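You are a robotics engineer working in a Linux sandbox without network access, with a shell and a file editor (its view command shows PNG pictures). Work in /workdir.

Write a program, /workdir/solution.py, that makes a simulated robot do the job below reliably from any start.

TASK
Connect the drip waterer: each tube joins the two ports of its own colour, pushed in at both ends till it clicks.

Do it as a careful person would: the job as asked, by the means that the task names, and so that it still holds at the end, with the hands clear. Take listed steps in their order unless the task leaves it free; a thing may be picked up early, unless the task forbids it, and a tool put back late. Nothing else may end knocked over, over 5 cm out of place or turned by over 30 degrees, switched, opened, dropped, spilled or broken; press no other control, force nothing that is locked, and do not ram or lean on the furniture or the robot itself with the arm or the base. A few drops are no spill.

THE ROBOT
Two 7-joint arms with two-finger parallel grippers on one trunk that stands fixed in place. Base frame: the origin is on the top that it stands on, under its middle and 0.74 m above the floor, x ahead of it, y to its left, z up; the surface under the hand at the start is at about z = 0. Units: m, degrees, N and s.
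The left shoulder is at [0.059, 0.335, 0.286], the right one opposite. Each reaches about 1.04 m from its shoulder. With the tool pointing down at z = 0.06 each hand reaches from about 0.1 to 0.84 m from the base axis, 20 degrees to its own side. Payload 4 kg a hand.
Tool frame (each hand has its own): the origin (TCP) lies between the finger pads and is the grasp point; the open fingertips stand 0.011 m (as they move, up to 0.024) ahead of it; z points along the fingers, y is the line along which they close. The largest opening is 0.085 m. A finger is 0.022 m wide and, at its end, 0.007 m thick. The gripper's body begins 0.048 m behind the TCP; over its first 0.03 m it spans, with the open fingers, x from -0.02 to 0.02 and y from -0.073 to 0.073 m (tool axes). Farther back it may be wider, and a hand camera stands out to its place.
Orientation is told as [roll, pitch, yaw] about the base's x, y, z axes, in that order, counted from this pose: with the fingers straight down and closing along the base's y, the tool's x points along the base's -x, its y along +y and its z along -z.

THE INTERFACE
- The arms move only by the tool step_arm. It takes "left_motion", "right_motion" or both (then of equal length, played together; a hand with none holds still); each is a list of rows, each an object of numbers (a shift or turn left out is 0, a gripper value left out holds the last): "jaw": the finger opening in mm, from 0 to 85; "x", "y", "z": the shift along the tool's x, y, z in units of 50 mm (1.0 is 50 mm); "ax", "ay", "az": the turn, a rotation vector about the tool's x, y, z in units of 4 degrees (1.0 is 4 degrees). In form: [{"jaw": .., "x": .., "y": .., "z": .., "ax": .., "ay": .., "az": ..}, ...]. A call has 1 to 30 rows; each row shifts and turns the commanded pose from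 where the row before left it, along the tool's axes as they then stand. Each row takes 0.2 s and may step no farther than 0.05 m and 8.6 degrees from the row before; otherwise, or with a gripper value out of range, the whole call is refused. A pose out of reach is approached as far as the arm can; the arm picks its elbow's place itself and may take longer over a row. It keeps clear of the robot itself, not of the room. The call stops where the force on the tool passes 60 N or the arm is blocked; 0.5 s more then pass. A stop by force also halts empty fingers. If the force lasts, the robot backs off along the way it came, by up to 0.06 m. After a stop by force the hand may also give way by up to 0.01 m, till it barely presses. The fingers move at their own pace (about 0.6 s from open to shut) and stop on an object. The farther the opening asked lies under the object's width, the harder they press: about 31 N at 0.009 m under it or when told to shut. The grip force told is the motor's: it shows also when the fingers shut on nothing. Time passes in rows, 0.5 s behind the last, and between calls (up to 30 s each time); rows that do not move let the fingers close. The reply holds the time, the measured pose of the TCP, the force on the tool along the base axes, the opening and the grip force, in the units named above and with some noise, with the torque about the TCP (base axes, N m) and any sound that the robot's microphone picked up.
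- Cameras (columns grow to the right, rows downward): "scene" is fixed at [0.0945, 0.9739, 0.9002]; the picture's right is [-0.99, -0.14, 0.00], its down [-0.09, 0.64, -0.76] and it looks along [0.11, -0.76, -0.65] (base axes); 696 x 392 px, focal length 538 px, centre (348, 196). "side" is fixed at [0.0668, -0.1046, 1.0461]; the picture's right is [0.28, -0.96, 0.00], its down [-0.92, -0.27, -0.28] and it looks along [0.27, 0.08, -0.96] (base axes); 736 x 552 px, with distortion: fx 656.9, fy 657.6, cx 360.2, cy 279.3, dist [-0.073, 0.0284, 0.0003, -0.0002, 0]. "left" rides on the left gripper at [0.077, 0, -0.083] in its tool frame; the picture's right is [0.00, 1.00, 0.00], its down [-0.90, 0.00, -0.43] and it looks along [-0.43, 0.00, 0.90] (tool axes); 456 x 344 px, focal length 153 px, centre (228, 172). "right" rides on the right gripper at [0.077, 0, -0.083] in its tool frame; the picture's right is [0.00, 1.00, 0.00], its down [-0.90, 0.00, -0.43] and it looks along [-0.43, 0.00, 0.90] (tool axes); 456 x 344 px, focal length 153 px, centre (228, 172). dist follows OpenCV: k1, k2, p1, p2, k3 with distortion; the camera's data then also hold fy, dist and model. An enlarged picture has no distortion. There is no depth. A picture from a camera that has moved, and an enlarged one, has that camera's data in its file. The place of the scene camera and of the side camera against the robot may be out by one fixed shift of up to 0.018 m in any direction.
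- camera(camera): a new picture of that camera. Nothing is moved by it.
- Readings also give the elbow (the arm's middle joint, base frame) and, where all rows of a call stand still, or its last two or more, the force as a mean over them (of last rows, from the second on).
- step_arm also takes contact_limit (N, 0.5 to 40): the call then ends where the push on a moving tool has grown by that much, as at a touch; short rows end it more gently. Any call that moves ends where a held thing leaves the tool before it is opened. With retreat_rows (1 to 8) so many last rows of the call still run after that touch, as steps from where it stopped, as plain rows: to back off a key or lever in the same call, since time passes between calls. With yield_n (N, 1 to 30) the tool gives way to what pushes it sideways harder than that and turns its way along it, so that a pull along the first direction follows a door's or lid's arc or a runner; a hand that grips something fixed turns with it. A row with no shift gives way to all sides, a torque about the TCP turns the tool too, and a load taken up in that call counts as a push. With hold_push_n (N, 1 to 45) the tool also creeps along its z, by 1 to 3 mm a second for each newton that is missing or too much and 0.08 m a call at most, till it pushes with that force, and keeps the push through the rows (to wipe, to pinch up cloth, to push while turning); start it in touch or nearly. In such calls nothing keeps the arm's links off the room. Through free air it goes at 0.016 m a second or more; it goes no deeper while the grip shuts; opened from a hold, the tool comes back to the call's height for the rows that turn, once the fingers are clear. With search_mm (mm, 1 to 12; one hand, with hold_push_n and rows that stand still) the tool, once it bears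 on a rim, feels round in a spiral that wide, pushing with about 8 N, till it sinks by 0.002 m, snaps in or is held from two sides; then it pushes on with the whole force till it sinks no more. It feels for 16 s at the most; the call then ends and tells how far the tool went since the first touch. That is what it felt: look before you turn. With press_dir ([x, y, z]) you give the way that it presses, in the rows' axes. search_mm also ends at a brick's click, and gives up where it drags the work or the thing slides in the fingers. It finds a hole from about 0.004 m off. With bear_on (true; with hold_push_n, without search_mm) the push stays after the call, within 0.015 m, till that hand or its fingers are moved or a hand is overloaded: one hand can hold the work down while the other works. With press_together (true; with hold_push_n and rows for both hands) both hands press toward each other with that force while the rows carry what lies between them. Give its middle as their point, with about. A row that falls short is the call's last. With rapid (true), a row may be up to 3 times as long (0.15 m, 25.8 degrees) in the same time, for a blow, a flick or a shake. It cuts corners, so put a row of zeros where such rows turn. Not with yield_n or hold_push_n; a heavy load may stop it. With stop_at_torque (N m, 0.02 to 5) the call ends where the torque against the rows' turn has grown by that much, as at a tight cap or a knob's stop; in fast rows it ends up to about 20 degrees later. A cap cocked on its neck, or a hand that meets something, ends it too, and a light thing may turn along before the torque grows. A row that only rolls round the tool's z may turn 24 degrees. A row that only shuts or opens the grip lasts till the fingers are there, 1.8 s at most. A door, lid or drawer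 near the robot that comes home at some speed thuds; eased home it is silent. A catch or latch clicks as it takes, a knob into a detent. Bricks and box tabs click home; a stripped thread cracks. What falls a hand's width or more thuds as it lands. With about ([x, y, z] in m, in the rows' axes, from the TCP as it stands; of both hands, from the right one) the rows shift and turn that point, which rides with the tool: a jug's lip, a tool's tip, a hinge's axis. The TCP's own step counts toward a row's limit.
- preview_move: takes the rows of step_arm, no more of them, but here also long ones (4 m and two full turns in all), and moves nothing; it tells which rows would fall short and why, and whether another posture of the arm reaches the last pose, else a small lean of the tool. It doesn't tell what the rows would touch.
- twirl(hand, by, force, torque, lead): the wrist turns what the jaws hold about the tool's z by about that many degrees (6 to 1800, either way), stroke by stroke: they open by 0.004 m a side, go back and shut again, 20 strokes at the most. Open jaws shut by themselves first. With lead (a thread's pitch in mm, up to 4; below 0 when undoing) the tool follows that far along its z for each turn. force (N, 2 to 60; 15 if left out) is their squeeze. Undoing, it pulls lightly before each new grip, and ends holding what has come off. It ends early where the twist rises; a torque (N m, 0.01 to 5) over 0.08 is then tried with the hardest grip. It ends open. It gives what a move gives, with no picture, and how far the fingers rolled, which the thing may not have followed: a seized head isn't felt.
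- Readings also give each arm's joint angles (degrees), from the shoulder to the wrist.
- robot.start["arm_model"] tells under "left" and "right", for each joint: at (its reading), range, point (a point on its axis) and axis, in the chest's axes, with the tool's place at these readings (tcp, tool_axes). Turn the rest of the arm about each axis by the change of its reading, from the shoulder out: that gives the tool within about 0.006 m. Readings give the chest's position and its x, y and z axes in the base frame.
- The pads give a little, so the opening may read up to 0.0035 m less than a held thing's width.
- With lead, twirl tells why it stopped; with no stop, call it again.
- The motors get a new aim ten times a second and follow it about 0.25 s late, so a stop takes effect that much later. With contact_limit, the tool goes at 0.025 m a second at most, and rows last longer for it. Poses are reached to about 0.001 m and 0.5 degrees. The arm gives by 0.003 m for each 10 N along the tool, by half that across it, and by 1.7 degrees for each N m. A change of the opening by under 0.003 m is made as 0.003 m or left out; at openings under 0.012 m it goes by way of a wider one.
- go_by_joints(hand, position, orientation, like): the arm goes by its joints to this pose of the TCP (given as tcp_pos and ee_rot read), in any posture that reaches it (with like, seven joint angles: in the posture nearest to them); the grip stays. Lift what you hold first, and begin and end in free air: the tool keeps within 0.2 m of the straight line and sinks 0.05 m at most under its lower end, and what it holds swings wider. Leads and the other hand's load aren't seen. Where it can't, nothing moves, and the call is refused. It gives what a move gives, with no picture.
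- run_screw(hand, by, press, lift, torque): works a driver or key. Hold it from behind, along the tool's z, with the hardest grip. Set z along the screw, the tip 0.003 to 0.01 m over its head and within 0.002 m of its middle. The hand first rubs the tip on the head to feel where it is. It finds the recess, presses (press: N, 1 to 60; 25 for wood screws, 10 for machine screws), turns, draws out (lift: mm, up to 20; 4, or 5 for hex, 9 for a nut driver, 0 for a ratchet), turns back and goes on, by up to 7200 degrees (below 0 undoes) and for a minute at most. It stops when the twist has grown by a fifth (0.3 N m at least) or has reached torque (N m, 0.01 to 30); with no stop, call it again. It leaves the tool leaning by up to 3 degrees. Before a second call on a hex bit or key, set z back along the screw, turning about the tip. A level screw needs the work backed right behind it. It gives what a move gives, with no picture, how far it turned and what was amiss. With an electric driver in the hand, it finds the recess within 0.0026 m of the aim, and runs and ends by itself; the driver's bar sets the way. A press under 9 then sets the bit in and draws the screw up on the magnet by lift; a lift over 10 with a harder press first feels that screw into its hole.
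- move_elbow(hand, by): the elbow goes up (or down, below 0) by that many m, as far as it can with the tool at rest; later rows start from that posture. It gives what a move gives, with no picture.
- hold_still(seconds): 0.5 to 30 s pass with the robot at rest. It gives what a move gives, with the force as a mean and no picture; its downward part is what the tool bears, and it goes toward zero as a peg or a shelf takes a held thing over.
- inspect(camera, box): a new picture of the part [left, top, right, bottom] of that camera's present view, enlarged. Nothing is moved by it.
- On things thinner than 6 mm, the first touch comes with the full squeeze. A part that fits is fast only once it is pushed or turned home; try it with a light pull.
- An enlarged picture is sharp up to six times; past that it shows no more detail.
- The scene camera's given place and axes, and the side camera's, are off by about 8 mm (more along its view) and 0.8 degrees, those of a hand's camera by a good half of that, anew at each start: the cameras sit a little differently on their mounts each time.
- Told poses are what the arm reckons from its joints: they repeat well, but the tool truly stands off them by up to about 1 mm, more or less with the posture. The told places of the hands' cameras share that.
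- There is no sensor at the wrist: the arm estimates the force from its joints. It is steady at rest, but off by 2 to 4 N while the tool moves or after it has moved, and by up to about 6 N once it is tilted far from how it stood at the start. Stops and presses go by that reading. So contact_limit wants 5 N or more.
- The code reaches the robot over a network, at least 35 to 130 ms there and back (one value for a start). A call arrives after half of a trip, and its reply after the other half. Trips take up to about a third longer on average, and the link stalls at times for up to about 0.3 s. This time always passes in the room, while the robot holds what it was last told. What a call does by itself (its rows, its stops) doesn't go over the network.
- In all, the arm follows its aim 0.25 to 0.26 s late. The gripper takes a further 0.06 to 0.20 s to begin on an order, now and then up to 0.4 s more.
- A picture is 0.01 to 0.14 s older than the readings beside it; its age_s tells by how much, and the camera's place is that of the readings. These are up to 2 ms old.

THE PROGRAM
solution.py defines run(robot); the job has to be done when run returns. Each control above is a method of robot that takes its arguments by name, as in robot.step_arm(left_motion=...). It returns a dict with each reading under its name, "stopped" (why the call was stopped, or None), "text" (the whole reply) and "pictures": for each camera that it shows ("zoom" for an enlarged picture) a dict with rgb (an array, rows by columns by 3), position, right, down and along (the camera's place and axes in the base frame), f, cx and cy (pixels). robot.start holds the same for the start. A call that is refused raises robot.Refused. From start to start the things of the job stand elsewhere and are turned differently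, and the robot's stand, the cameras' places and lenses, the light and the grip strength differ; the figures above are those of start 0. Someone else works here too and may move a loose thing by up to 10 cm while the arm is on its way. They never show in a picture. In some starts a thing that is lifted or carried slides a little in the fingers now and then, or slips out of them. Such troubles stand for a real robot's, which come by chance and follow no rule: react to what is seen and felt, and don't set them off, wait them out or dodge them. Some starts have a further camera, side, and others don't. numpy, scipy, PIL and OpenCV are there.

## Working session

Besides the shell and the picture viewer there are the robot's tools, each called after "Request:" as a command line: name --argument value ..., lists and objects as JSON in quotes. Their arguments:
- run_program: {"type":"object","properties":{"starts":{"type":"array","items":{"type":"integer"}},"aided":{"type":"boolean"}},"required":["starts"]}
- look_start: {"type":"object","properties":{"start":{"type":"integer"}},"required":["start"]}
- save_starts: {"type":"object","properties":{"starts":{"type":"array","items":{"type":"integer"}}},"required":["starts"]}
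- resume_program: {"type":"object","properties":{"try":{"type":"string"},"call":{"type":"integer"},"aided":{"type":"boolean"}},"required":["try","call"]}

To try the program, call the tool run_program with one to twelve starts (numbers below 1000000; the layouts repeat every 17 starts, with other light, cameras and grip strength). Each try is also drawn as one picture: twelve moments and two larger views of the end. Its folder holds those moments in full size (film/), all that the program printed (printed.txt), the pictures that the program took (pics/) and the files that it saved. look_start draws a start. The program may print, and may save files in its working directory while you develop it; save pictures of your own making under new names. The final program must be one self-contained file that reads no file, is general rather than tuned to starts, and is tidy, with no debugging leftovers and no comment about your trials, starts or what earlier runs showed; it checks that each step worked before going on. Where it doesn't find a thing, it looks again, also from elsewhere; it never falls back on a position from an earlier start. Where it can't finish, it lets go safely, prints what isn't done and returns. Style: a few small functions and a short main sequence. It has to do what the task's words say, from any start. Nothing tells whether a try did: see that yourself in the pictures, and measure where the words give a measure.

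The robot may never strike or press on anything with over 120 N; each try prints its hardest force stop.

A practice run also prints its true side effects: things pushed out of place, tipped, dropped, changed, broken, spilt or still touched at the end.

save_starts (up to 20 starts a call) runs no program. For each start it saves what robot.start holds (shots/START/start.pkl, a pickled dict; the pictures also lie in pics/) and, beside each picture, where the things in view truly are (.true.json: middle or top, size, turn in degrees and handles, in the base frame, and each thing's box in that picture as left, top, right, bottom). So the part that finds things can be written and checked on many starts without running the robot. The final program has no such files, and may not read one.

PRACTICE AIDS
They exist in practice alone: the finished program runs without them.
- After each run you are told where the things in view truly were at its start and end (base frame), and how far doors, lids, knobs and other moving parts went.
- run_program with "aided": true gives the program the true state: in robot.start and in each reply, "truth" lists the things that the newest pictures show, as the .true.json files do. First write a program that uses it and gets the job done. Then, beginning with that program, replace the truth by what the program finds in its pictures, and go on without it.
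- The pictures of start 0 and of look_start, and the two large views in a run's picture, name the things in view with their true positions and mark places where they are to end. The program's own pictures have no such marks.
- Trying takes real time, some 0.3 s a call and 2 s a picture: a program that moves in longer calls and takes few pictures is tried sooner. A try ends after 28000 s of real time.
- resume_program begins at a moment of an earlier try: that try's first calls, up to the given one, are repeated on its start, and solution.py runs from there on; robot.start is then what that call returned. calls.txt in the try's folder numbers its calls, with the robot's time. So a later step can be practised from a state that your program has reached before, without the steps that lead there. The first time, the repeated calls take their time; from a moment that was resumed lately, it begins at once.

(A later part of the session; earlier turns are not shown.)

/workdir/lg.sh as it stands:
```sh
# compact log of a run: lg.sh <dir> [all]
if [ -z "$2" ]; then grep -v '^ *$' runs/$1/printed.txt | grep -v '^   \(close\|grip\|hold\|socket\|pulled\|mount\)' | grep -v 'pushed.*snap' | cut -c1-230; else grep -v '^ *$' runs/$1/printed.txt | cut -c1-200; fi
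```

```bash
cd /workdir; cat p3.py
```

```text
# ---------------------------------------------------------------- planning

LOOKOUTS = [(0.28, 0.0, 0.38), (0.42, 0.14, 0.38), (0.42, -0.14, 0.38)]
# From where a hand looks at the pump's rings to calibrate its camera: (yaw, tilt, back, up).
PUMP_VIEWS = [(0, 15, 0.12, 0.14), (-30, 15, 0.11, 0.11), (0, 0, 0.07, 0.12), (30, 15, 0.11, 0.11), (0, 35, 0.08, 0.07)]
# The work area has a wall on its right, and low things stand about on its left.
WORK_HALF_WIDTH, CLUTTER_HEIGHT = 0.462, 0.09
TRAVEL_HEIGHT, CARRY_HEIGHT, STAND_OFF, BOW_DEPTH = 0.21, 0.105, 0.026, 0.15
TUBE_JAW, LOOSE_JAW, COUPLER_JAW, RIM_JAW, WIDE_JAW = 13, 18, 22, 24, 50
RADII = {COUPLER_JAW: COUPLER_RADIUS, TUBE_JAW: TUBE_RADIUS}
TILTS, MOST_PUSH_TILT, MOST_PICK_TILT = (10, 16, 22, 28), 32, 34
MOST_STEPS, SURE_MATCH, SURE_HOLD = 40, 0.72, 0.58
# How far back from a planter's face its rim is taken, and at what tilt.
RIM_GRIPS = [(0.023, 7), (0.025, 10), (0.022, 4), (0.026, 14)]

Plan = namedtuple("Plan", "cost lean")
NO_PLAN = Plan(np.inf, None)
# How a hand takes something from the table: floor is the height of what lies under its fingertips.
Grasp = namedtuple("Grasp", "arm point lean jaw floor")


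def cheapest(plans):
    return min(plans, key=lambda plan: plan.cost, default=NO_PLAN)


class Table:
    """What is known of the things on the table, and what a hand can do among them."""

    def __init__(self, arms):
        self.arms, self.stations = arms, make_stations()
        self.pump = self.stations[0]
        self.view, self.ends, self.awkward, self.bold = None, [], [], False
        # Couplers left in a port without a click, and those of which one was heard to pop loose, as (station, colour).
        self.hanging, self.doubtful = [], []

    def open_ports(self, colours=HUES):
        return [(station, colour) for colour in colours for station in self.stations if colour in station.open_ports()]

    def other(self, arm):
        return self.arms[arm is self.arms[0]]

    def partner(self, station, colour):
        return next(other for other in self.stations if colour in other.ports and other is not station)

    def hands_for(self, station, colour):
        """Both arms, the better first: the left one serves the left one of a tube's ports, which leaves the tube in a plain bow."""
        on_left, swap = station.pose[1] > self.partner(station, colour).pose[1], station.failures[colour] % 4 >= 2
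        return self.arms if on_left != swap else self.arms[::-1]

    def hindrance(self, colour, other):
        """How many loose ends of another tube would lie under this tube's bow, or would have to be wound round it."""
        def beyond(points):
            back, aside, _ = (points - ports.mean(0)).T
            return np.hypot(back / BOW_DEPTH, aside / (np.ptp(ports[:, 1]) / 2 + 0.01)) - 1

        def meets(start, stop):
            return len(set(beyond(np.linspace(start, stop, 40)) > 0)) > 1

        ports = np.array([station.port(colour) for station in self.stations if colour in station.ports])
        tasks = self.tasks(other, self.arms[0])
        runs_under = len(tasks) == 2 and meets(*(end.centre for end, _ in tasks))
        return sum(abs(beyond(end.centre)) < 0.17 or runs_under and meets(end.centre, station.port(other)) for end, station in tasks)

    def order(self):
        """The unfinished tubes: troublesome ones last, half-done ones first, and else so that they hinder each other least."""
        def urgency(colour):
            ports = self.open_ports([colour])
            return sum(station.failures[colour] for station, _ in ports) // 3, len(ports)

        colours = [colour for colour in HUES if self.open_ports([colour])]
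        costs = {pair: self.hindrance(*pair) for pair in itertools.permutations(colours, 2)}
        best = min(itertools.permutations(colours), key=lambda order: sum(map(costs.get, itertools.combinations(order, 2))))
        log("   order", [c[0] for c in best], {a[0] + b[0]: int(v) for (a, b), v in costs.items() if v and a != "red"})  #D
        return sorted(best, key=urgency)

    def tasks(self, colour, arm):
        """The loose ends of a tube, each with the station that it belongs in; first the one that suits this arm."""
        stations = sorted((s for s, _ in self.open_ports([colour])), key=lambda s: s.pose[1])
        ends = sorted((e for e in self.ends if e.colour == colour), key=lambda e: e.centre[1] + 0.1 * heading(e.yaw)[1])
        if len(ends) == 1 and ends[0].yaw > 0:
            stations = stations[-1:]
        return sorted(zip(ends, stations), key=lambda task: self.hands_for(task[1], colour)[0] is not arm)

    def gap(self, points, skip=None):
        """The least distance from points to the stations and to the sides of the work area."""
        left = np.maximum(WORK_HALF_WIDTH - points[:, 1], points[:, 2] - CLUTTER_HEIGHT).min()
        right = WORK_HALF_WIDTH + points[:, 1].min()
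        return min([left, right] + [s.gap(points) for s in self.stations if s is not skip and s.pose is not None])

    def trouble(self, arm, places, lean, skip=None):
        """How awkward these places are for a hand at this lean: 0 is at ease, over 1 will not do."""
        axes = attitude(*lean)
        tight = (0.02 - min(self.gap(HAND @ axes.T + place, skip) for place in places)) / 0.016
        tight = max(0, tight, (0.27 - np.linalg.norm(places[0] - 0.31 * axes[:, 2] - self.other(arm).shoulder)) / 0.05)
        return tight if tight > 1 else max([tight] + [arm.posture(place, lean)[1] for place in places])

    def easiest(self, arm, options, skip=None):
        """The best plan among (penalty, places, lean) options."""
        best = NO_PLAN
        for penalty, places, lean in sorted(options, key=lambda option: option[0]):
            if penalty < best.cost and (trouble := self.trouble(arm, places, lean, skip)) <= 1:
                best = cheapest([best, Plan(penalty + trouble, lean)])
        return best

    def plan_push(self, arm, station, colour, tilt):
        """How a hand at this tilt can bring a coupler up to a port and push it home."""
        yaw, options = station.pose[2], []
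        seat = station.port(colour) - (COUPLER_HALF + 0.002) * heading(yaw)
        if tilt < station.least_tilt or self.gap(seat - np.outer([0.03, 0.045, 0.06], heading(yaw)), station) < 0.008:
            return NO_PLAN
        for roll in (0, 8, -8, 16, -16, 24, -24):
            place = seat - 0.022 * attitude(yaw, tilt, roll)[:, 2]
            options.append((abs(roll) / 50, [place, place - STAND_OFF * heading(yaw)], (yaw, tilt, roll)))
        return self.easiest(arm, options, station)

    def plan_level(self, arm, level, station, colour):
        """The lean at which a hand can bring a coupler to a port, given the tilt at which it is level; best with the stem a little up."""
        tilts = np.clip(level + np.array([2, 0, 4, -1, 6, -3, -6]), station.least_tilt, MOST_PUSH_TILT)
        leans = (self.plan_push(arm, station, colour, tilt).lean for tilt in tilts if abs(tilt - level) < 6.5)
        return next(filter(None, leans), None)

    def plan_grip(self, arm, point, yaw, jaw, floor):
        """How a hand can take a coupler or a tube just to move it."""
        tilts, rolls = ((10, 0, 20, -10), (0, 8, -8, 15, -15)) if jaw == COUPLER_JAW and not floor else ((0, 10, -10), (0,))
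        leans = [(arm.natural(yaw), tilt, roll) for tilt in tilts for roll in rolls]
        return self.easiest(arm, [(abs(lean[1] - tilts[0]) / 40 + abs(lean[2]) / 20, [grip_place(point, lean, jaw, floor)], lean)
                                  for lean in leans])

    def push_costs(self, arm, station, colour):
        """The tilts at which a hand can serve a port, with what each costs."""
        costs = {tilt: self.plan_push(arm, station, colour, tilt).cost + abs(tilt - 16) / 60 for tilt in TILTS}
        return {tilt: cost for tilt, cost in costs.items() if cost < np.inf}

    def taker(self, station, colour):
        """The better of the arms that can serve a port, with its push costs; (None, None) if neither can."""
        takers = ((arm, self.push_costs(arm, station, colour)) for arm in self.hands_for(station, colour))
        return next((taker for taker in takers if taker[1]), (None, None))

    def plan_pick(self, arm, end, push_costs):
        """How a hand can take a coupler so that it can then plug it in, without turning the long way round."""
        if abs(arm.natural(end.yaw)) > 200:
            return NO_PLAN
        leans = [(arm.natural(end.yaw), tilt, roll) for tilt in push_costs for roll in (0, 8, -8)]
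        return self.easiest(arm, [(push_costs[lean[1]] + abs(lean[2]) / 20, [grip_place(end.centre, lean, COUPLER_JAW)], lean)
                                  for lean in leans])

    def misses_at(self, point):
        return sum(np.linalg.norm(point - spot) < 0.008 for spot in self.awkward)

    def others(self, colour):
        return tube_map(self.view, [other for other in HUES if other != colour])

    def bows(self):
        """Where the tubes lie that are plugged in at both ends."""
        return tube_map(self.view, [colour for colour in HUES if not self.open_ports([colour])])

    def is_free(self, point, yaw, colour, jaw, misses=0):
        """Whether the fingers have room on both sides of a coupler or tube here, and have missed it here at most so often."""
        return self.misses_at(point) <= misses and not crowded(self.view, self.others(colour), point, yaw, RADII[jaw], jaw)

    def is_hooked(self, end):
        """Whether another tube, or a plug, lies over a coupler or its stem, so that lifting the coupler would catch it."""
        ahead = heading(end.yaw)
        above = end.centre * [1, 1, 0] + PORT_HEIGHT * UP + np.outer([COUPLER_HALF, COUPLER_HALF + STEM_LENGTH], ahead)
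        return self.gap(above) < 0.006 or crosses(self.view, self.others(end.colour), end.centre, end.centre + 0.04 * ahead, 0.015)

    def crossings(self, end):
        """Where an end's tube runs under a bow, as (point, yaw), from the coupler back."""
        bows = self.bows()
        return [(point, yaw) for point, yaw in trace(self.view, end)
                if crosses(self.view, bows, point - 0.005 * heading(yaw), point + 0.005 * heading(yaw))]

    def snag(self, end, station):
        """The last crossing under a bow that this end would be wound round on the way to its port, or None."""
        port = station.port(end.colour) - 0.04 * heading(station.pose[2])
        if not self.bold and crosses(self.view, self.bows(), end.centre, port):
            return next((point for point, yaw in self.crossings(end)[::-1] if (port - point) @ heading(yaw) < 0), None)
        return None

    def handholds(self, end, partner, snag):
        """Where an end can be taken, as (point, yaw, jaw, floor): by its coupler, if need be above a tube beside it, or by its tube."""
        body = COUPLER_HALF * heading(end.yaw)
        covered = crosses(self.view, self.others(end.colour), end.centre - body, end.centre + body, 2 * COUPLER_RADIUS + TUBE_RADIUS)
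        if snag is None and self.misses_at(end.centre) < 2 and not covered:
            floor = 0 if self.is_free(end.centre, end.yaw, end.colour, COUPLER_JAW) else 1.7 * TUBE_RADIUS
            yield end.centre, end.yaw, COUPLER_JAW, floor
        for point, yaw in itertools.islice(trace(self.view, end), 1, None):
            behind_snag = snag is None or np.linalg.norm(point - end.centre) > np.linalg.norm(snag - end.centre) + 0.02
            near_plug = end.colour in partner.joined and np.linalg.norm(point - partner.port(end.colour)) < 0.14
            in_sight = self.view.sample(self.view.tint(end.colour), point + np.outer([-0.008, 0, 0.008], heading(yaw))).min() > 0.25
            if behind_snag and in_sight and not near_plug and self.is_free(point, yaw, end.colour, TUBE_JAW):
                yield point, yaw, TUBE_JAW, 0

    def plan_shift(self, end, station):
        """A way to move an end to where it is easy to take: (grasp, resting place), or None.

        A tube that runs under a bow is not carried over one or close up to one, and a snagged end is drawn out backwards.
        """
        def is_allowed(spot):
            beyond = spot + 0.03 * (spot - point) / (np.linalg.norm(spot - point) + 0.001)
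            return ((snag is None or np.linalg.norm(spot - snag) > np.linalg.norm(point - end.centre) + 0.05)
                    and not (fenced and crosses(self.view, bows, point, beyond)))

        taker, _ = self.taker(station, end.colour)
        snag, bows, fenced = self.snag(end, station), self.bows(), self.crossings(end) and not self.bold
        for point, yaw, jaw, floor in self.handholds(end, self.partner(station, end.colour), snag) if taker else ():
            options = []
            for arm, turn in itertools.product(self.arms, (0, 180)):
                cost, lean = self.plan_grip(arm, point, yaw + turn, jaw, floor)
                if lean:
                    keeps_hold = arm is taker and turn == 0 and jaw == COUPLER_JAW
                    options.append((cost + 3 * max(0, -arm.side * point[1]) - keeps_hold, Grasp(arm, point, lean, jaw, floor)))
            for _, grasp in sorted(options, key=lambda option: option[0])[:3]:
                if rest := self.resting_place(grasp, end, station, is_allowed):
                    return grasp, rest
        return None

    def open_spots(self, grasp, end, station, is_allowed):
        """Where a held end can be taken without pulling on its other end, as (turn, centre), the handiest first."""
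        others, partner = self.others(end.colour), self.partner(station, end.colour)
        anchor, behind = partner.port(end.colour), (grasp.point - end.centre) * [1, 1, 0]
        spans = np.linalg.norm([end.centre - anchor, station.port(end.colour) - anchor], axis=1)
        tether = spans.max() if end.colour in partner.joined else 1
        leash = max(np.linalg.norm(grasp.point - anchor), tether - np.linalg.norm(behind))
        patch, options = lattice(np.arange(-0.07, 0.04, 0.003), np.arange(-0.03, 0.031, 0.003), [0]), []
        for centre in lattice(np.arange(0.22, 0.41, 0.02), np.arange(-0.3, 0.31, 0.02), [COUPLER_RADIUS]):
            distance = np.linalg.norm((centre - end.centre)[:2])
            if 0.03 < distance < 0.3 and np.linalg.norm(centre - anchor) < tether and self.gap(centre[None]) > 0.06:
                for turn in range(-90, 91, 30):
                    spot = centre + behind @ frame(turn)
                    if np.linalg.norm(spot - anchor) < leash and is_allowed(spot):
                        crowding = self.view.sample(others, centre + patch @ frame(end.yaw + turn)).mean()
                        cost = distance + abs(turn) / 900 + abs(centre[0] - 0.34) / 2 + abs(centre[1]) / 4 + 3 * crowding
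                        options.append((cost, turn, centre))
        return [option[1:] for option in sorted(options, key=lambda option: option[0])]

    def resting_place(self, grasp, end, station, is_allowed=lambda spot: True):
< truncated lines 240-495 >
...)
                              for s in table.stations for colour in s.joined]
        counts = Counter(end.colour for end in known)
        guesses = [far_end(table.view, end) for end in known if counts[end.colour] == 1]
        log("   traced", [e and (e.colour, e.centre[:2], round(e.yaw)) for e in guesses])  #D
        self.keep_ends(found + [(end, SURE_MATCH) for end in guesses if end], 0.55)

    def keep_ends(self, found, least):
        """Take the best matches as the loose ends, one for each open port; tells whether there are enough."""
        ends = self.table.ends = []
        for end, match in sorted(found, key=lambda fit: -fit[1]):
            known = [other for other in ends if other.colour == end.colour]
            if (match > least and len(known) < len(self.table.open_ports([end.colour]))
                    and all(np.linalg.norm(other.centre - end.centre) > 0.02 for other in known)):
                ends.append(end)
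        return len(ends) == len(self.table.open_ports())

    # Handling

    def hover(self, arm, place, lean):
        self.use(arm)
        arm.fly(place * [1, 1, 0] + TRAVEL_HEIGHT * UP, lean, 0.2)
        arm.jaw(40)
        arm.fly(place + 0.065 * UP, lean)
        arm.rest()

    def pick(self, grasp, end):
        """Look closely at an end and take it from the table; returns how its coupler sits in the fingers, if that is what they hold."""
        arm, point, lean, jaw, floor = grasp
        self.table.awkward.append(point)
        self.hover(arm, grip_place(point, lean, jaw, floor), lean)
        view = arm.look(point, 5)
        if jaw == TUBE_JAW:
            return arm.grip(grip_place(centre_on_tube(view, end.colour, point, lean[0]), lean, jaw), lean, jaw, 2 * TUBE_RADIUS)
        near, match = fit_coupler(view, end.colour, point)
        turn = (near.yaw - end.yaw + 180) % 360 - 180
        log("   close", (near.centre - end.centre)[:2] * 1000, round(turn, 1), round(match, 2))  #D
        if match < (0.6 if floor else 0.75) or abs(turn) > 20 or np.linalg.norm(near.centre - point) > 0.012:
            raise Setback("the coupler does not lie as it seemed to")
        hold = clasp(arm, near.centre, (lean[0] + turn, *lean[1:]), jaw, floor)
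        self.table.awkward.pop()
        return hold

    def lean_for_grip(self, arm, centre, pitch, station, colour):
        """The lean at which a hand should hold a coupler that lies with its stem down by pitch: its present one if that will do."""
        push = self.table.plan_level(arm, arm.lean[1] + pitch, station, colour)
        if push and push[1] > arm.lean[1] + pitch - 1.5:
            return arm.lean
        lean = (arm.lean[0], np.clip(arm.lean[1] - pitch, -10, MOST_PICK_TILT), arm.lean[2])
        if self.table.trouble(arm, [grip_place(centre, lean, LOOSE_JAW)], lean) <= 1:
            return lean
        if push:
            return arm.lean
        self.table.awkward.append(centre)
        raise Setback("the coupler lies too steeply to be taken here")

    def secure(self, arm, hold, station, colour):
        """See how a coupler just taken sits in the fingers, and take it again if it is askew, too far along or too pitched."""
        seen, match, ahead = review_hold(arm, hold)
        centre = arm.place + arm.axes @ hold.offset + np.clip(ahead, -0.009, 0.009) * heading(arm.lean[0])
        pitch = seen.tilt - hold.tilt if match >= SURE_HOLD else 0
        lean = self.lean_for_grip(arm, centre, pitch, station, colour)
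        if match >= SURE_HOLD and abs(ahead) < 0.004 and lean is arm.lean:
            return seen
        log("   again", round(ahead * 1000, 1), round(match, 2), round(pitch, 1), round(lean[1] - arm.lean[1], 1))  #D
        seen, match, ahead = review_hold(arm, clasp(arm, centre, lean, LOOSE_JAW)._replace(tilt=lean[1] + pitch))
        log("   anew", round(ahead * 1000, 1), round(match, 2), round(seen.tilt, 1))  #D
        as_expected = abs(ahead) < 0.004 and abs(seen.tilt - lean[1] - pitch) < 5
        if match < (0.4 if as_expected or station.failures[colour] >= 3 else SURE_HOLD - 0.03) or abs(ahead) > 0.009:
            raise Setback("the coupler does not sit well in the fingers")
        return seen

    def unhook(self, arm, end):
        """Draw an end that is about to be lifted back along the table, out from under what lies over it."""
        back = arm.place - 0.03 * heading(end.yaw) + 0.004 * UP
        if self.table.is_hooked(end) and self.table.trouble(arm, [back], arm.lean) <= 1:
            log("   unhook", end.colour, end.centre[:2], round(end.yaw))  #D
            arm.glide(back, contact_limit=8)
        elif self.table.is_hooked(end): log("   NO unhook", end.colour, end.centre[:2], round(end.yaw))  #D

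    def carry(self, arm, place, lean):
        """Lift what the hand holds and bring it to carrying height over a place, round the stations."""
        width = arm.opening
        if arm.glide(arm.place * [1, 1, 0] + CARRY_HEIGHT * UP, contact_limit=15)["stopped"]:
            raise Setback("the tube is caught or has slipped out")
        start, goal = np.r_[arm.place, arm.lean], np.r_[place[:2], CARRY_HEIGHT, lean]

        def margin(route):
            poses = np.vstack([np.linspace(a, b, 8) for a, b in zip(route, route[1:])])[2:-2]
            return min(0.02, min(self.table.gap(pose[:3] + HAND @ attitude(*pose[3:]).T) for pose in poses))

        routes = [[start, goal]] + [[start, start + (goal - start) * share + [-back, 0, up, 0, 0, 0], goal]
                                    for back, up, share in itertools.product((0.04, 0.08, 0.12), (0, 0.05), (0.5, 0.8, 0.2))]
        route = max(routes, key=margin)
        if margin(route) < 0.02 or len(route) > 2: log("   route", len(route), round(margin(route), 3))  #D
        for pose in route[1:]:
            arm.fly(pose[:3], pose[3:], 0.1)
            if arm.opening < width - 0.002:
                raise Setback("it slipped out of the fingers")

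    def stand_off(self, arm, hold, station, colour):
        """The place and lean at which a hand holds its coupler level, or nearly, a little way before a port."""
        lean = self.table.plan_level(arm, hold.tilt, station, colour)
        if lean is None:
            raise Setback("the coupler sits askew in the fingers")
        centre = station.port(colour) - (STAND_OFF + COUPLER_HALF) * heading(lean[0]) - 0.001 * UP
        return centre - attitude(*lean) @ hold.offset, lean

    def line_up(self, arm, hold, station, colour):
        """Go to the stand-off, and again if the coupler has turned in the fingers; returns how it then sits in them."""
        for _ in range(3):
            if arm.glide(*self.stand_off(arm, hold, station, colour), contact_limit=10)["stopped"]:
                raise Setback("the hand was stopped in front of the port")
            arm.rest()
            before, hold = hold, check_hold(arm, hold)
            if abs(hold.tilt - before.tilt) < 4:
                return hold
        raise Setback("the coupler keeps turning in the fingers")

    def plug(self, arm, hold, station, colour):
        self.carry(arm, *self.stand_off(arm, hold, station, colour))
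        for _ in range(2):
            hold = self.line_up(arm, hold, station, colour)
            if push_home(arm, hold, station, colour):
                station.joined.add(colour)
                return
        raise Setback(f"the {colour} coupler did not click home")

    def lay_down(self, arm, place, lean):
        self.carry(arm, place, lean)
        arm.glide(place, lean, contact_limit=8)

    def let_go(self):
        """Open the fingers, widely where there is room, and lift the hand clear."""
        arm = self.arm
        if arm.place[2] < TRAVEL_HEIGHT - 0.02:
            roomy = self.table.gap(arm.place + HAND @ arm.axes.T) > 0.022
            arm.jaw(max(WIDE_JAW if roomy else COUPLER_JAW, min(85, arm.opening * 1000 + 6)))
            arm.glide(arm.place - 0.02 * arm.axes[:, 2])
            arm.glide(arm.place + 0.045 * UP)
            arm.fly(arm.place * [1, 1, 0] + TRAVEL_HEIGHT * UP, arm.lean)

    # Whole steps

    def connect(self, arm, hold, station, colour):
        """Plug in the coupler that a hand has just taken; where that fails after it was lifted, lay it down again."""
        def held():
            return End(colour, arm.place + arm.axes @ hold.offset, arm.lean[0])

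        place, lean = arm.place, arm.lean
        try:
            hold = self.secure(arm, hold, station, colour)
            self.unhook(arm, held())
            self.plug(arm, hold, station, colour)
        except Setback:
            station.failures[colour] += 1
            if arm.opening > 0.01 and arm.place[2] > place[2] + 0.01:
                rest = self.table.resting_place(Grasp(arm, held().centre, arm.lean, COUPLER_JAW, 0), held(), station)
                self.lay_down(arm, *(rest[1:] if rest else (place, lean)))
            raise

    def shift(self, end, station, grasp, rest):
        """Move an end that can't be plugged in from where it lies; if the same hand can then do it, it grips anew and goes on."""
        log("shift", end.colour, end.centre[:2], round(end.yaw), grasp.arm.name, grasp.point[:2], np.round(grasp.lean), grasp.jaw, grasp.floor)  #D
        arm, (laid, place, lean) = grasp.arm, rest
        station.failures[end.colour] += 0.5
        hold = self.pick(grasp, end)
        self.unhook(arm, end)
        self.lay_down(arm, place, lean)
        new = self.table.plan_pick(arm, laid, self.table.push_costs(arm, station, end.colour)).lean
        if hold and new and abs(new[0] - lean[0]) < 1:
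            log("connect", laid.colour, laid.centre[:2], "to", station.name, arm.name, np.round(new), "regrip")  #D
            self.connect(arm, regrip(arm, laid, new), station, end.colour)

    def reseat(self, station, colour, arm, tilt):
        """Draw out a coupler that may not be latched and plug it in anew. A doubtful one that does not pop was the loose one."""
        log("reseat", colour, station.name, arm.name, tilt)  #D
        table, ahead = self.table, heading(station.pose[2])
        station.failures[colour] += 1
        lean = table.plan_push(arm, station, colour, tilt).lean
        hold = Hold(np.array([0, 0, 0.02]), tilt)
        place = station.port(colour) - (COUPLER_HALF + 0.005) * ahead - attitude(*lean) @ hold.offset
        self.hover(arm, place, lean)
        arm.grip(place, lean, COUPLER_JAW, 2 * COUPLER_RADIUS)
        reply = arm.draw_out(arm.place - 0.02 * ahead)
        if colour in station.joined:
            station.joined.remove(colour)
            table.doubtful = [plug for plug in table.doubtful if plug != (station, colour) and "pop" in str(reply.get("heard"))]
        if reply["stopped"]:
            raise Setback(f"the {colour} coupler did not come out of the {station.name}")
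        self.plug(arm, check_hold(arm, hold), station, colour)

    def nudge(self, planter, arm, start, goal):
        """Take a planter by its outer rim and slide it a little way; the second move makes up for how far the arm gave."""
        planter.failures["nudge"] += 1
        self.hover(arm, *start)
        arm.grip(*start, RIM_JAW, RIM_WIDTH)
        planter.handled = True
        for _ in range(2):
            if arm.glide(*goal, pace=0.003)["stopped"]:
                raise Setback(f"the {planter.name} did not come along")
            arm.rest()
            log("   slid", (arm.place - goal[0]) * 1000, arm.force, arm.opening)  #D

    def take_step(self):
        """Advance the job; where nothing can be tried, take fewer precautions next time and look with the other hand."""
        self.idle = 0 if self.advance() else self.idle + 1
        self.table.bold = self.idle > 0
        if self.idle:
            self.table.awkward.clear()
            self.use(self.table.other(self.arm))

    def advance(self):
        """Do the next thing that brings the job nearer its end; tells whether there was any."""
        table = self.table
        for planter in table.stations[2:]:
            if way := table.plan_nudge(planter):
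                self.nudge(planter, *way)
                return True
        for station, colour in table.hanging + table.doubtful:
            arm, costs = table.taker(station, colour)
            if arm and station.failures[colour] < 5:
                self.reseat(station, colour, arm, min(costs, key=costs.get))
                return True
        return any(self.work_on(colour) for colour in table.order())

    def work_on(self, colour):
        """Plug in an end of this tube, or move one to where it can be taken, or retry a missed one; tells whether any could be tried."""
        tasks = self.table.tasks(colour, self.arm)
        return self.try_connect(tasks, 0) or self.try_shift(tasks) or self.try_connect(tasks, 2)

    def try_connect(self, tasks, misses):
        table = self.table
        for choice, (end, station) in itertools.product((0, 1), tasks):
            arm = table.hands_for(station, end.colour)[choice]
            if table.is_free(end.centre, end.yaw, end.colour, COUPLER_JAW, misses) and table.snag(end, station) is None:
                if lean := table.plan_pick(arm, end, table.push_costs(arm, station, end.colour)).lean:
                    log("connect", end.colour, end.centre[:2], "to", station.name, arm.name, np.round(lean), "RETRY" * misses)  #D
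                    self.connect(arm, self.pick(Grasp(arm, end.centre, lean, COUPLER_JAW, 0), end), station, end.colour)
                    return True
            if not misses: log("   no plan for", end.colour, end.centre[:2], round(end.yaw), station.name, arm.name, "" if table.is_free(end.centre, end.yaw, end.colour, COUPLER_JAW) else "crowded", table.snag(end, station))  #D
        return False

    def try_shift(self, tasks):
        for end, station in tasks:
            if way := self.table.plan_shift(end, station):
                self.shift(end, station, *way)
                return True
        return False


@contextmanager
def setbacks_told(robot):
    """A failed step, a refused move or a picture that makes no sense ends only that step."""
    try:
        yield
    except (Setback, robot.Refused, ValueError, cv2.error) as setback:
        print("Setback:", setback)


def run(robot):
    job = Job(robot)
    for _ in range(MOST_STEPS):
        with setbacks_told(robot):
            job.let_go()
            job.look_over()
            if not (job.table.open_ports() or job.table.doubtful) or job.idle > 2:
                break
            job.take_step()
    with setbacks_told(robot):
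        job.let_go()
        job.arm.park()
    print(" " * 3100)  #D
    missing = [f"the {colour} tube is not plugged into the {station.name}" for station, colour in job.table.open_ports()]
    missing += [f"the {colour} tube may be loose in the {station.name}" for station, colour in job.table.doubtful]
    print(f"Not done: {'; '.join(missing)}." if missing else "Every tube has clicked home at both ends.")
```

```bash
cd /workdir; sed -n 238,500p p3.py
```

```text
    def resting_place(self, grasp, end, station, is_allowed=lambda spot: True):
        """Where an end that is held with this grasp can be laid down so that it is easy to take: (end, place, lean), or None."""
        others, behind = self.others(end.colour), (grasp.point - end.centre) * [1, 1, 0]
        taker, costs = self.taker(station, end.colour)
        for turn, centre in self.open_spots(grasp, end, station, is_allowed)[:200] if taker else ():
            laid, lean = End(end.colour, centre, end.yaw + turn), (grasp.lean[0] + turn, np.clip(grasp.lean[1], -10, 28), 0)
            place = grip_place(centre + behind @ frame(turn), lean, COUPLER_JAW, grasp.floor)
            if (not crowded(self.view, others, centre, laid.yaw, COUPLER_RADIUS, COUPLER_JAW + 8)
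                    and self.trouble(grasp.arm, [place], lean) < 0.9
                    and self.plan_pick(taker, laid, costs).cost < min(costs.values()) + 0.9):
                log("   rest at", centre[:2], round(laid.yaw))  #D
                return laid, place, lean
        return None

    def roomier_poses(self, planter):
        """For each small turn of a planter, the place within a little way of its home that leaves a hand most room at its ports."""
        def merit(pose):
            hands = [(HAND - [0, 0, 0.022]) @ attitude(pose[2], 12, roll).T for roll in (0, -12 * outward)]
            room = min(max(self.gap(hand + planter.port(colour, pose) - back * heading(pose[2]), planter) for hand in hands)
                       for colour in planter.open_ports() for back in (0.02, 0.046))
            return min(room, 0.025) - np.linalg.norm(planter.at([0.065, 0, 0], pose) - middle) / 10

        def is_clear(pose):
            return (planter.at(outline, pose)[:, 0].max() < farthest
                    and all(self.gap(planter.at(outline, p), planter) > 0.003 for p in np.linspace(planter.pose, pose, 6)[1:]))

        footprint = lattice(np.linspace(0, 0.13, 14), np.linspace(-0.08, 0.08, 17), [0.03])
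        outline = np.array([p for p in footprint if p[0] in (0, 0.13) or abs(p[1]) == 0.08])
        farthest = max(s.at(lattice(*zip(*s.boxes()[0])))[:, 0].max() for s in self.stations) + 0.016
        outward, middle = np.sign(planter.pose[1]), planter.at([0.065, 0, 0], planter.home)
        for yaw in planter.home[2] - outward * np.arange(0, 25, 4):
            poses = [np.r_[(middle + way * heading(outward * bearing) - 0.065 * heading(yaw))[:2], yaw]
                     for way in (0.02, 0.03, 0.042) for bearing in range(70, 141, 10)]
            yield from sorted(filter(is_clear, poses), key=merit)[-1:]

    def service_cost(self, station, pose):
        """What the most awkward open port of a station would cost the hand that serves it, were the station at this pose."""
        now, station.pose = station.pose, pose
        costs = [min(np.mean([self.plan_push(arm, station, colour, tilt).cost for tilt in TILTS[:2]]) + 0.6 * rank
                     for rank, arm in enumerate(self.hands_for(station, colour))) for colour in station.open_ports()]
        station.pose = now
        return max(costs, default=0)

    def plan_nudge(self, planter):
        """How a hand can slide a hemmed-in planter to where its ports can be served: (arm, start, goal), or None.

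        It takes the front end of the outer rim and leans away from the leaves, differently at each try.
        """
        if planter.failures["nudge"] == len(RIM_GRIPS) or self.service_cost(planter, planter.pose) < 1.6:
            return None
        arm, (depth, tilt) = self.arms[int(planter.pose[1] < 0)], RIM_GRIPS[planter.failures["nudge"]]
        rim = [depth, arm.side * RIM_OFFSET, SOIL_HEIGHT]
        options = [(self.service_cost(planter, pose) + abs(abs(pose[2] - planter.home[2]) - 14) / 50, pose)
                   for pose in self.roomier_poses(planter)]
        log("   nudge options", [(round(p[2]), round(c, 2)) for c, p in options])  #D
        for cost, pose in sorted(options, key=lambda option: option[0]):
            for turn, sign in (0, 1), (180, -1):
                leans = [(arm.natural(p[2] + turn), sign * tilt, 0) for p in (planter.pose, pose)]
                way = [(grip_place(planter.at(rim, p), lean, RIM_JAW, SOIL_HEIGHT - 0.001), lean)
                       for p, lean in zip((planter.pose, pose), leans)]
                if cost < np.inf and all(self.trouble(arm, [place], lean, planter) <= 1 for place, lean in way):
                    log("   nudge from", planter.pose, "to", pose, np.round(leans[0]))  #D
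                    self.goal = pose  #D
                    return arm, *way
        return None


# ---------------------------------------------------------------- handling a coupler

def clasp(arm, centre, lean, jaw, floor=0.0):
    """Grip a coupler just behind its middle; returns how it sits in the fingers."""
    arm.grip(grip_place(centre - 0.002 * heading(lean[0]), lean, jaw, floor), lean, jaw, 2 * COUPLER_RADIUS, 0.0012)
    return Hold(arm.axes.T @ (centre - arm.place) * [1, 0, 1], lean[1])


def regrip(arm, end, lean):
    """Take a firm grip on a coupler that has just been set down; it stays between the fingers so that it can't spring away."""
    arm.jaw(LOOSE_JAW)
    arm.glide(grip_place(end.centre, arm.lean, LOOSE_JAW), contact_limit=8)
    arm.rest(0.5)
    likely = end.centre + 0.005 * heading(end.yaw)
    near, match = fit_coupler(arm.look(likely, 4), end.colour, likely)
    ahead, aside, _ = frame(end.yaw) @ (near.centre - end.centre)
    log("   caged", round(ahead * 1000, 1), round(aside * 1000, 1), round((near.yaw - end.yaw + 180) % 360 - 180), round(match, 2))  #D
    if match < 0.6 or abs(ahead) > 0.008 or abs(aside) > 0.005:
        raise Setback("the coupler has got away from between the fingers")
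    return clasp(arm, end.centre + ahead * heading(end.yaw), lean, LOOSE_JAW)


def check_hold(arm, hold):
    hold, match = sight_hold(arm.look(arm.place + arm.axes @ hold.offset, 6), arm.place, arm.axes, hold)
    if match < 0.4:
        raise Setback("the coupler is not seen in the fingers")
    return hold


def review_hold(arm, hold):
    """How a coupler that is still on the table sits in the fingers: (hold, match, how far ahead of its expected place)."""
    centre = arm.place + arm.axes @ hold.offset
    view = arm.look(centre, 6)
    seen, match = sight_hold(view, arm.place, arm.axes, hold)
    return seen, match, (view.onto(view.project(arm.place + arm.axes @ seen.offset), centre, UP) - centre) @ heading(arm.lean[0])


def press(arm, port, seat):
    """Push the held coupler on past its seat; if its stem meets the rim, feel for the socket.

    A hand that leans back dips as it gives to the load, which would wedge the stem. So the push is aimed a little upward,
    and while there is no click it goes on farther and at last tips the stem up.
    """
    clicks, ahead = arm.clicks, heading(arm.lean[0])
    arm.glide(seat - 0.005 * ahead, pace=0.001, contact_limit=8)
    short = (seat - arm.place) @ ahead
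    log("   in", np.round(frame(arm.lean[0]) @ (arm.place - seat) * 1000, 1), arm.force, "RIM" * int(short > STEM_LENGTH - 0.002))  #D
    if short > STEM_LENGTH - 0.002:
        arm.step([{}] * 3, hold_push_n=18, search_mm=5, press_dir=(arm.axes.T @ ahead).tolist())
        return
    way, aim = ahead + 0.6 * np.tan(np.radians(arm.lean[1])) * UP, arm.place
    for depth, tip in (short + 0.005, 0), (0.004, 0), (0.002, 5):
        lean = arm.lean + [0, tip, 0]
        goal = port + attitude(*lean) @ attitude(*arm.lean).T @ (arm.place - port) + depth * way
        aim = aim + goal - arm.place
        if arm.glide(goal, lean if tip else None, pace=0.0015, contact_limit=24)["stopped"]:
            return
        log("   full", np.round(frame(arm.lean[0]) @ (arm.place - seat) * 1000, 1), arm.force, "" if arm.clicks > clicks else "MORE", "TIP" * (tip > 0))  #D
        if arm.clicks > clicks:
            break
    arm.glide(arm.place - (aim - arm.place))


def push_home(arm, hold, station, colour):
    """Push the held coupler into the port before it; tells whether it clicked and bore a light pull, and draws it out if not."""
    lean, ahead, clicks = arm.lean, heading(arm.lean[0]), arm.clicks
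    port = sight_socket(arm.look(station.port(colour), 6), colour, station.port(colour), lean[0], lean[2])
    if port is None:
        raise Setback(f"the {colour} port is not where it was")
    seat = port - COUPLER_HALF * ahead - attitude(*lean) @ hold.offset
    arm.glide(seat - (STEM_LENGTH + 0.005) * ahead, lean)
    arm.rest(0.5)
    arm.glide(seat - (STEM_LENGTH + 0.002) * ahead, lean)
    press(arm, port, seat)
    log("   pushed", np.round(frame(lean[0]) @ (arm.place - seat) * 1000, 1), arm.force, "snap" if arm.clicks > clicks else None)  #D
    if arm.opening < 0.01:
        raise Setback(f"the {colour} coupler slipped out of the fingers")
    home = arm.place
    arm.glide(home - 0.004 * ahead)
    log("   pulled", round((home - arm.place) @ ahead * 1000, 1), round(arm.force @ ahead, 1))  #D
    if arm.clicks > clicks and (home - arm.place) @ ahead < 0.002:
        return True
    arm.look(arm.place + arm.axes @ hold.offset, 6)  #D
    arm.draw_out(arm.place + ((seat - arm.place) @ ahead - STAND_OFF) * ahead)
    return False


# ---------------------------------------------------------------- the job

class Job:
    """The steps that change the table. One arm works while the other is parked."""

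    def __init__(self, robot):
        self.arm, self.idle = Arm(robot, "left"), 0
        self.table = Table([self.arm, Arm(robot, "right")])

    # Looking

    def use(self, arm):
        if arm is not self.arm:
            self.arm.park()
        self.arm = arm
        if not arm.calibrated:
            self.calibrate(arm)

    def look_over(self):
        if self.arm.popped:
            self.table.doubtful = [(station, colour) for station in self.table.stations for colour in sorted(station.joined)]
            self.arm.popped = False
        if self.table.pump.pose is None:
            self.find_pump()
        self.use(self.arm)
        self.survey()

    def overlook(self, lookout):
        self.arm.fly(lookout, [0, 12, 0], 0.2)
        self.arm.rest()
        return self.arm.panorama()

    def find_pump(self):
        self.table.arms[1].park()
        for lookout in LOOKOUTS:
            pose, colours = locate(self.overlook(lookout), self.table.pump)
            if len(colours) >= 3:
                self.table.pump.pose = pose
                return
        raise Setback("the pump was not found")

    def calibrate(self, arm):
        """Measure how the camera sits on the hand, from the pump's rings and from the fingers themselves."""
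        pump, views = self.table.pump, []
        middle = pump.at([0, 0, PORT_HEIGHT])
        arm.fly(middle + [-0.16, 0, 0.22], [0, 15, 0], 0.2)
        arm.jaw(15)
        tips = arm.place + arm.axes @ [0.011, 0, 0.012]
        fingers = arm.look(tips, 6)
        arm.jaw(85)
        for yaw, tilt, back, up in PUMP_VIEWS:
            yaw += pump.pose[2]
            arm.fly(middle - back * heading(yaw) + up * UP, [yaw, tilt, 0])
            arm.rest(0.8)
            views.append(arm.look(middle, 2.4))
        arm.fly(middle + [-0.12, 0, 0.2], [0, 15, 0])
        arm.mount, pump.pose = fit_mount(views, pump, (fingers, tips))
        arm.calibrated = True

    def survey(self):
        """Find the open ports and the loose couplers, looking from further places while any is missing."""
        table, seen, found = self.table, set(), []
        for lookout in LOOKOUTS:
            view = self.overlook(lookout)
            if lookout is LOOKOUTS[0]:
                table.view = view
                table.hanging = [(s, c) for s, c in table.open_ports() if s.failures[c] and plug_cover(view, s, c) > 0.7]
            for station in table.stations:
                pose, colours = locate(view, station)
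                if colours and station not in seen:
                    seen.add(station)
                    station.update(pose, colours)
                if station.pose is not None:
                    self.check_plugs(view, station)
                    view.blank(station)
            if self.gather_ends(view, found) and all(station in seen for station, _ in table.open_ports()):
                return
        log("   weak survey", [s.name for s in seen], [(e.colour, e.centre[:2], round(e.yaw), round(m, 2)) for e, m in found if 0.5 < m < 0.75])  #D
        self.guess_ends(found)
        if any(station.pose is None for station in table.stations):
            self.use(table.other(self.arm))
            raise Setback("a planter or the canister was not found")

    def check_plugs(self, view, station):
        """Take back as open any port whose coupler is no longer in it."""
        for colour in [colour for colour in station.joined if shows_open(view, station, colour)]:
            print(f"The {colour} tube has come out of the {station.name}.")
            station.joined.remove(colour)
            self.table.doubtful.clear()

    def gather_ends(self, view, found):
        """Add the couplers of a view to those found, if need be also half-covered ones; tells whether that makes enough."""
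        colours = [colour for colour in HUES if self.table.open_ports([colour])]
        found += [fit for colour in colours for fit in spot_couplers(view, colour)]
        if not self.keep_ends(found, SURE_MATCH):
            mended = view.mended()
            found += [fit for colour in colours for fit in spot_couplers(mended, colour) if fit[1] > SURE_MATCH]
        return self.keep_ends(found, SURE_MATCH)

    def guess_ends(self, found):
        """Make up for missing ends by following their tubes from the other end, or else with poor matches."""
        table = self.table
        known = table.ends + [End(colour, s.port(colour) - COUPLER_HALF * heading(s.pose[2]), s.pose[2])
                              for s in table.stations for colour in s.joined]
        counts = Counter(end.colour for end in known)
        guesses = [far_end(table.view, end) for end in known if counts[end.colour] == 1]
        log("   traced", [e and (e.colour, e.centre[:2], round(e.yaw)) for e in guesses])  #D
        self.keep_ends(found + [(end, SURE_MATCH) for end in guesses if end], 0.55)
```

```bash
cd /workdir; sh lg.sh 063_start354 all | tail -60; echo ------; sh lg.sh 063_start346 all | tail -50; echo -----; grep -n -i "force\|stop" runs/063_start350/printed.txt | head
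```

```text
   no plan for white [0.4154 0.4067] 98 canister left crowded [0.4389 0.2644 0.003 ]
   no plan for white [0.4546 0.1225] -85 pump left  None
   no plan for white [0.4154 0.4067] 98 canister right crowded [0.4389 0.2644 0.003 ]
connect green [ 0.2562 -0.2568] to right planter right [-100.   16.   -8.] 
   close [-0.37    0.2274] 0.2 0.94
   grip 0.0151 [ 0.2 -0.2  0.3] [0.7 1.9 2.4]
   hold [-0.1 -0.2 -0.7  4.8  0.4] 0.76
   hold [ 0.9  1.1 -0.   5.3  0.1] 0.82
   socket [-0.   0.5  1. ] 0.89 1.0
   in [-6.4 -0.7 -0. ] [-3.9  0.   3.8] 
   full [ 0.5 -0.7  0.5] [-12.5   0.5   3.5]  
   pushed [ 0.3 -0.7  0.2] [-4.2 -0.4  3.8] snap
   pulled 0.3 3.1
   order ['w', 'g'] {'gw': 1}
connect green [ 0.3553 -0.0357] to pump left [82. 16.  0.] 
   close [-1.547  -1.2459] -3.7 0.94
   grip 0.0148 [ 0.3 -0.8  0.6] [-2.8 -2.3  0.9]
   hold [-0.4 -0.1  0.7  1.   0.4] 0.83
   unhook green [ 0.3535 -0.0372] 79
   hold [-0.3 -0.  -0.7  0.8 -0.1] 0.81
   socket [-0.    0.   -1.25] 0.93 1.0
   in [-6.8 -0.1 -0.8] [-5.6 -0.3 -4.5] 
   full [ 1.9  0.  -0.4] [-10.3   1.3  -4.5]  
   pushed [ 1.8  0.  -0.5] [-7.   1.3 -2.5] snap
   pulled 0.2 0.5
   order ['w'] {}
   no plan for white [0.4133 0.4054] 98 canister left crowded [0.438  0.2632 0.003 ]
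   no plan for white [0.4525 0.1218] -86 pump right  None
   no plan for white [0.4133 0.4054] 98 canister right crowded [0.438  0.2632 0.003 ]
   no plan for white [0.4525 0.1218] -86 pump left  None
   order ['w'] {}
   no plan for white [0.4547 0.1224] -84 pump right  None
connect white [0.4152 0.4069] to canister left [98. 28. -8.] 
   close [-3.1173 -2.2434] 0.3 0.96
   grip 0.0151 [-0.2  0.6 -0.2] [ 0.4 -1.2  0.3]
   hold [-0.4  0.2  1.   4.   0.7] 0.63
   hold [ 1.   0.4 -0.6  7.8  1.7] 0.46
   socket [0.   0.25 0.  ] 0.71 1.0
   in [-7.2 -0.3 -0.4] [-8.4 -1.6  1. ] 
   full [ 1.3 -0.2  0.9] [-13.5  -0.3  -3.4]  
   pushed [ 1.1 -0.1  0.6] [-6.9 -1.  -0.3] snap
   pulled 0.2 0.2
   weak survey ['pump'] [('white', ([0.4977, 0.0599]), -170, (0.56)), ('white', ([0.4546, 0.2002]), -47, (0.54)), ('white', ([0.4546, 0.2002]), -47, (0.54)), ('white', ([0.4546, 0.2001]), -48, (0.54))
   traced [('white', ([0.3773, 0.2188]), 111)]
   order ['w'] {}
   no plan for white [0.3773 0.2188] 111 pump right crowded None
   no plan for white [0.3773 0.2188] 111 pump left crowded None
   weak survey ['pump'] []
   traced [('white', ([0.3812, 0.2119]), 126)]
   order ['w'] {}
   no plan for white [0.3812 0.2119] 126 pump right crowded None
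   no plan for white [0.3812 0.2119] 126 pump left crowded None
   weak survey ['pump'] [('white', ([0.4976, 0.0605]), -171, (0.56)), ('white', ([0.4541, 0.2007]), -47, (0.53)), ('white', ([0.4539, 0.2009]), -48, (0.53)), ('white', ([0.4542, 0.2007]), -48, (0.53))
   traced [('white', ([0.3778, 0.2184]), 111)]
   order ['w'] {}
   no plan for white [0.3778 0.2184] 111 pump right crowded None
   no plan for white [0.3778 0.2184] 111 pump left crowded None
   weak survey ['pump'] []
   traced [('white', ([0.3787, 0.2188]), 116)]
Not done: the white tube is not plugged into the pump.
------
   pulled 0.2 0.5
   order ['y', 'r'] {}
   no plan for yellow [ 0.4503 -0.284 ] -85 right planter right  None
   no plan for yellow [0.4218 0.0211] 93 pump left crowded [ 0.4397 -0.1023  0.003 ]
   no plan for yellow [ 0.4503 -0.284 ] -85 right planter left  None
   no plan for yellow [0.4218 0.0211] 93 pump right crowded [ 0.4397 -0.1023  0.003 ]
connect red [ 0.1835 -0.263 ] to pump right [-92.  28.  -8.] 
   close [-0.3023  1.6611] 0.3 0.97
   grip 0.0151 [-0.3  0.1 -0.5] [-1.8  0.1  1.4]
   hold [-0.  -0.4 -0.8  4.8  0.5] 0.78
   hold [ 0.4 -0.1  0.7  4.   0.5] 0.83
   socket [ 0.  -0.5  0. ] 0.85 1.0
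   in [-6.6  0.2 -0.3] [-5.  -2.6  0.5] 
   full [0.3 0.2 1. ] [-10.9  -0.6  -2. ]  
   pushed [0.1 0.2 0.8] [-6.1 -0.4  1. ] snap
   pulled 0.3 0.7
   order ['y', 'r'] {}
   no plan for red [0.1989 0.2944] 83 left planter left  None
   no plan for red [0.1989 0.2944] 83 left planter right  None
   rest at [0.26 0.24] 83
shift red [0.1989 0.2944] 83 left [0.1989 0.2944] [83. 20. 15.] 22 0
   close [ 1.6904 -1.8898] -0.1 0.97
   grip 0.0151 [-0.1 -0.1  0.3] [-1.1 -0.9  2.5]
     > stopped in row 4 (left hand): the force on the tool changed by as much as was as None [0.2583 0.2332 0.0328] [-0.4  0.   2.9] 724.0
connect red [0.26 0.24] to left planter left [83. 16.  8.] regrip
   caged 4.5 0.3 -12 0.72
   grip 0.0151 [ 0.4 -0.2  0.5] [-0.5 -0.9  2.9]
   hold [ 1.7  3.   0.6 -5.   0.6] 0.71
   hold [ 0.4  0.3 -0.6 -6.6 -1.4] 0.8
   socket [ 0.   -0.25 -0.75] 0.92 1.0
   in [-7.   0.4 -0.4] [-4.8 -0.1  3.2] 
   full [0.9 0.3 0.5] [-12.5  -0.2   2. ]  
   pushed [0.8 0.3 0.2] [-6.6 -0.7  2.8] snap
   pulled 0.1 -2.1
   order ['y'] {}
   no plan for yellow [0.424  0.0214] 94 pump left crowded [ 0.441  -0.1021  0.003 ]
   no plan for yellow [ 0.4519 -0.2861] -84 right planter right  None
   no plan for yellow [0.424  0.0214] 94 pump right crowded [ 0.441  -0.1021  0.003 ]
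   no plan for yellow [ 0.4519 -0.2861] -84 right planter left  None
   order ['y'] {}
   no plan for yellow [ 0.4503 -0.2842] -85 right planter right  None
   no plan for yellow [0.422  0.0215] 92 pump left crowded None
   no plan for yellow [ 0.4503 -0.2842] -85 right planter left  None
   no plan for yellow [0.422  0.0215] 92 pump right crowded None
   order ['y'] {}
   no plan for yellow [0.4236 0.0216] 94 pump left crowded None
   no plan for yellow [ 0.4521 -0.2864] -83 right planter right  None
   no plan for yellow [0.4236 0.0216] 94 pump right crowded None
   no plan for yellow [ 0.4521 -0.2864] -83 right planter left  None
Not done: the yellow tube is not plugged into the pump; the yellow tube is not plugged into the right planter.
-----
119:     > stopped in row 1 (left hand): the force on the tool passed its limit at 60 N (th None [0.3581 0.028  0.0295] [-1.3  1.7 -1.9] 683.3
155:     > stopped in row 4 (left hand): the force on the tool changed by as much as was as None [0.3018 0.2969 0.0306] [ 0.   2.2 -0.9] 916.4
```

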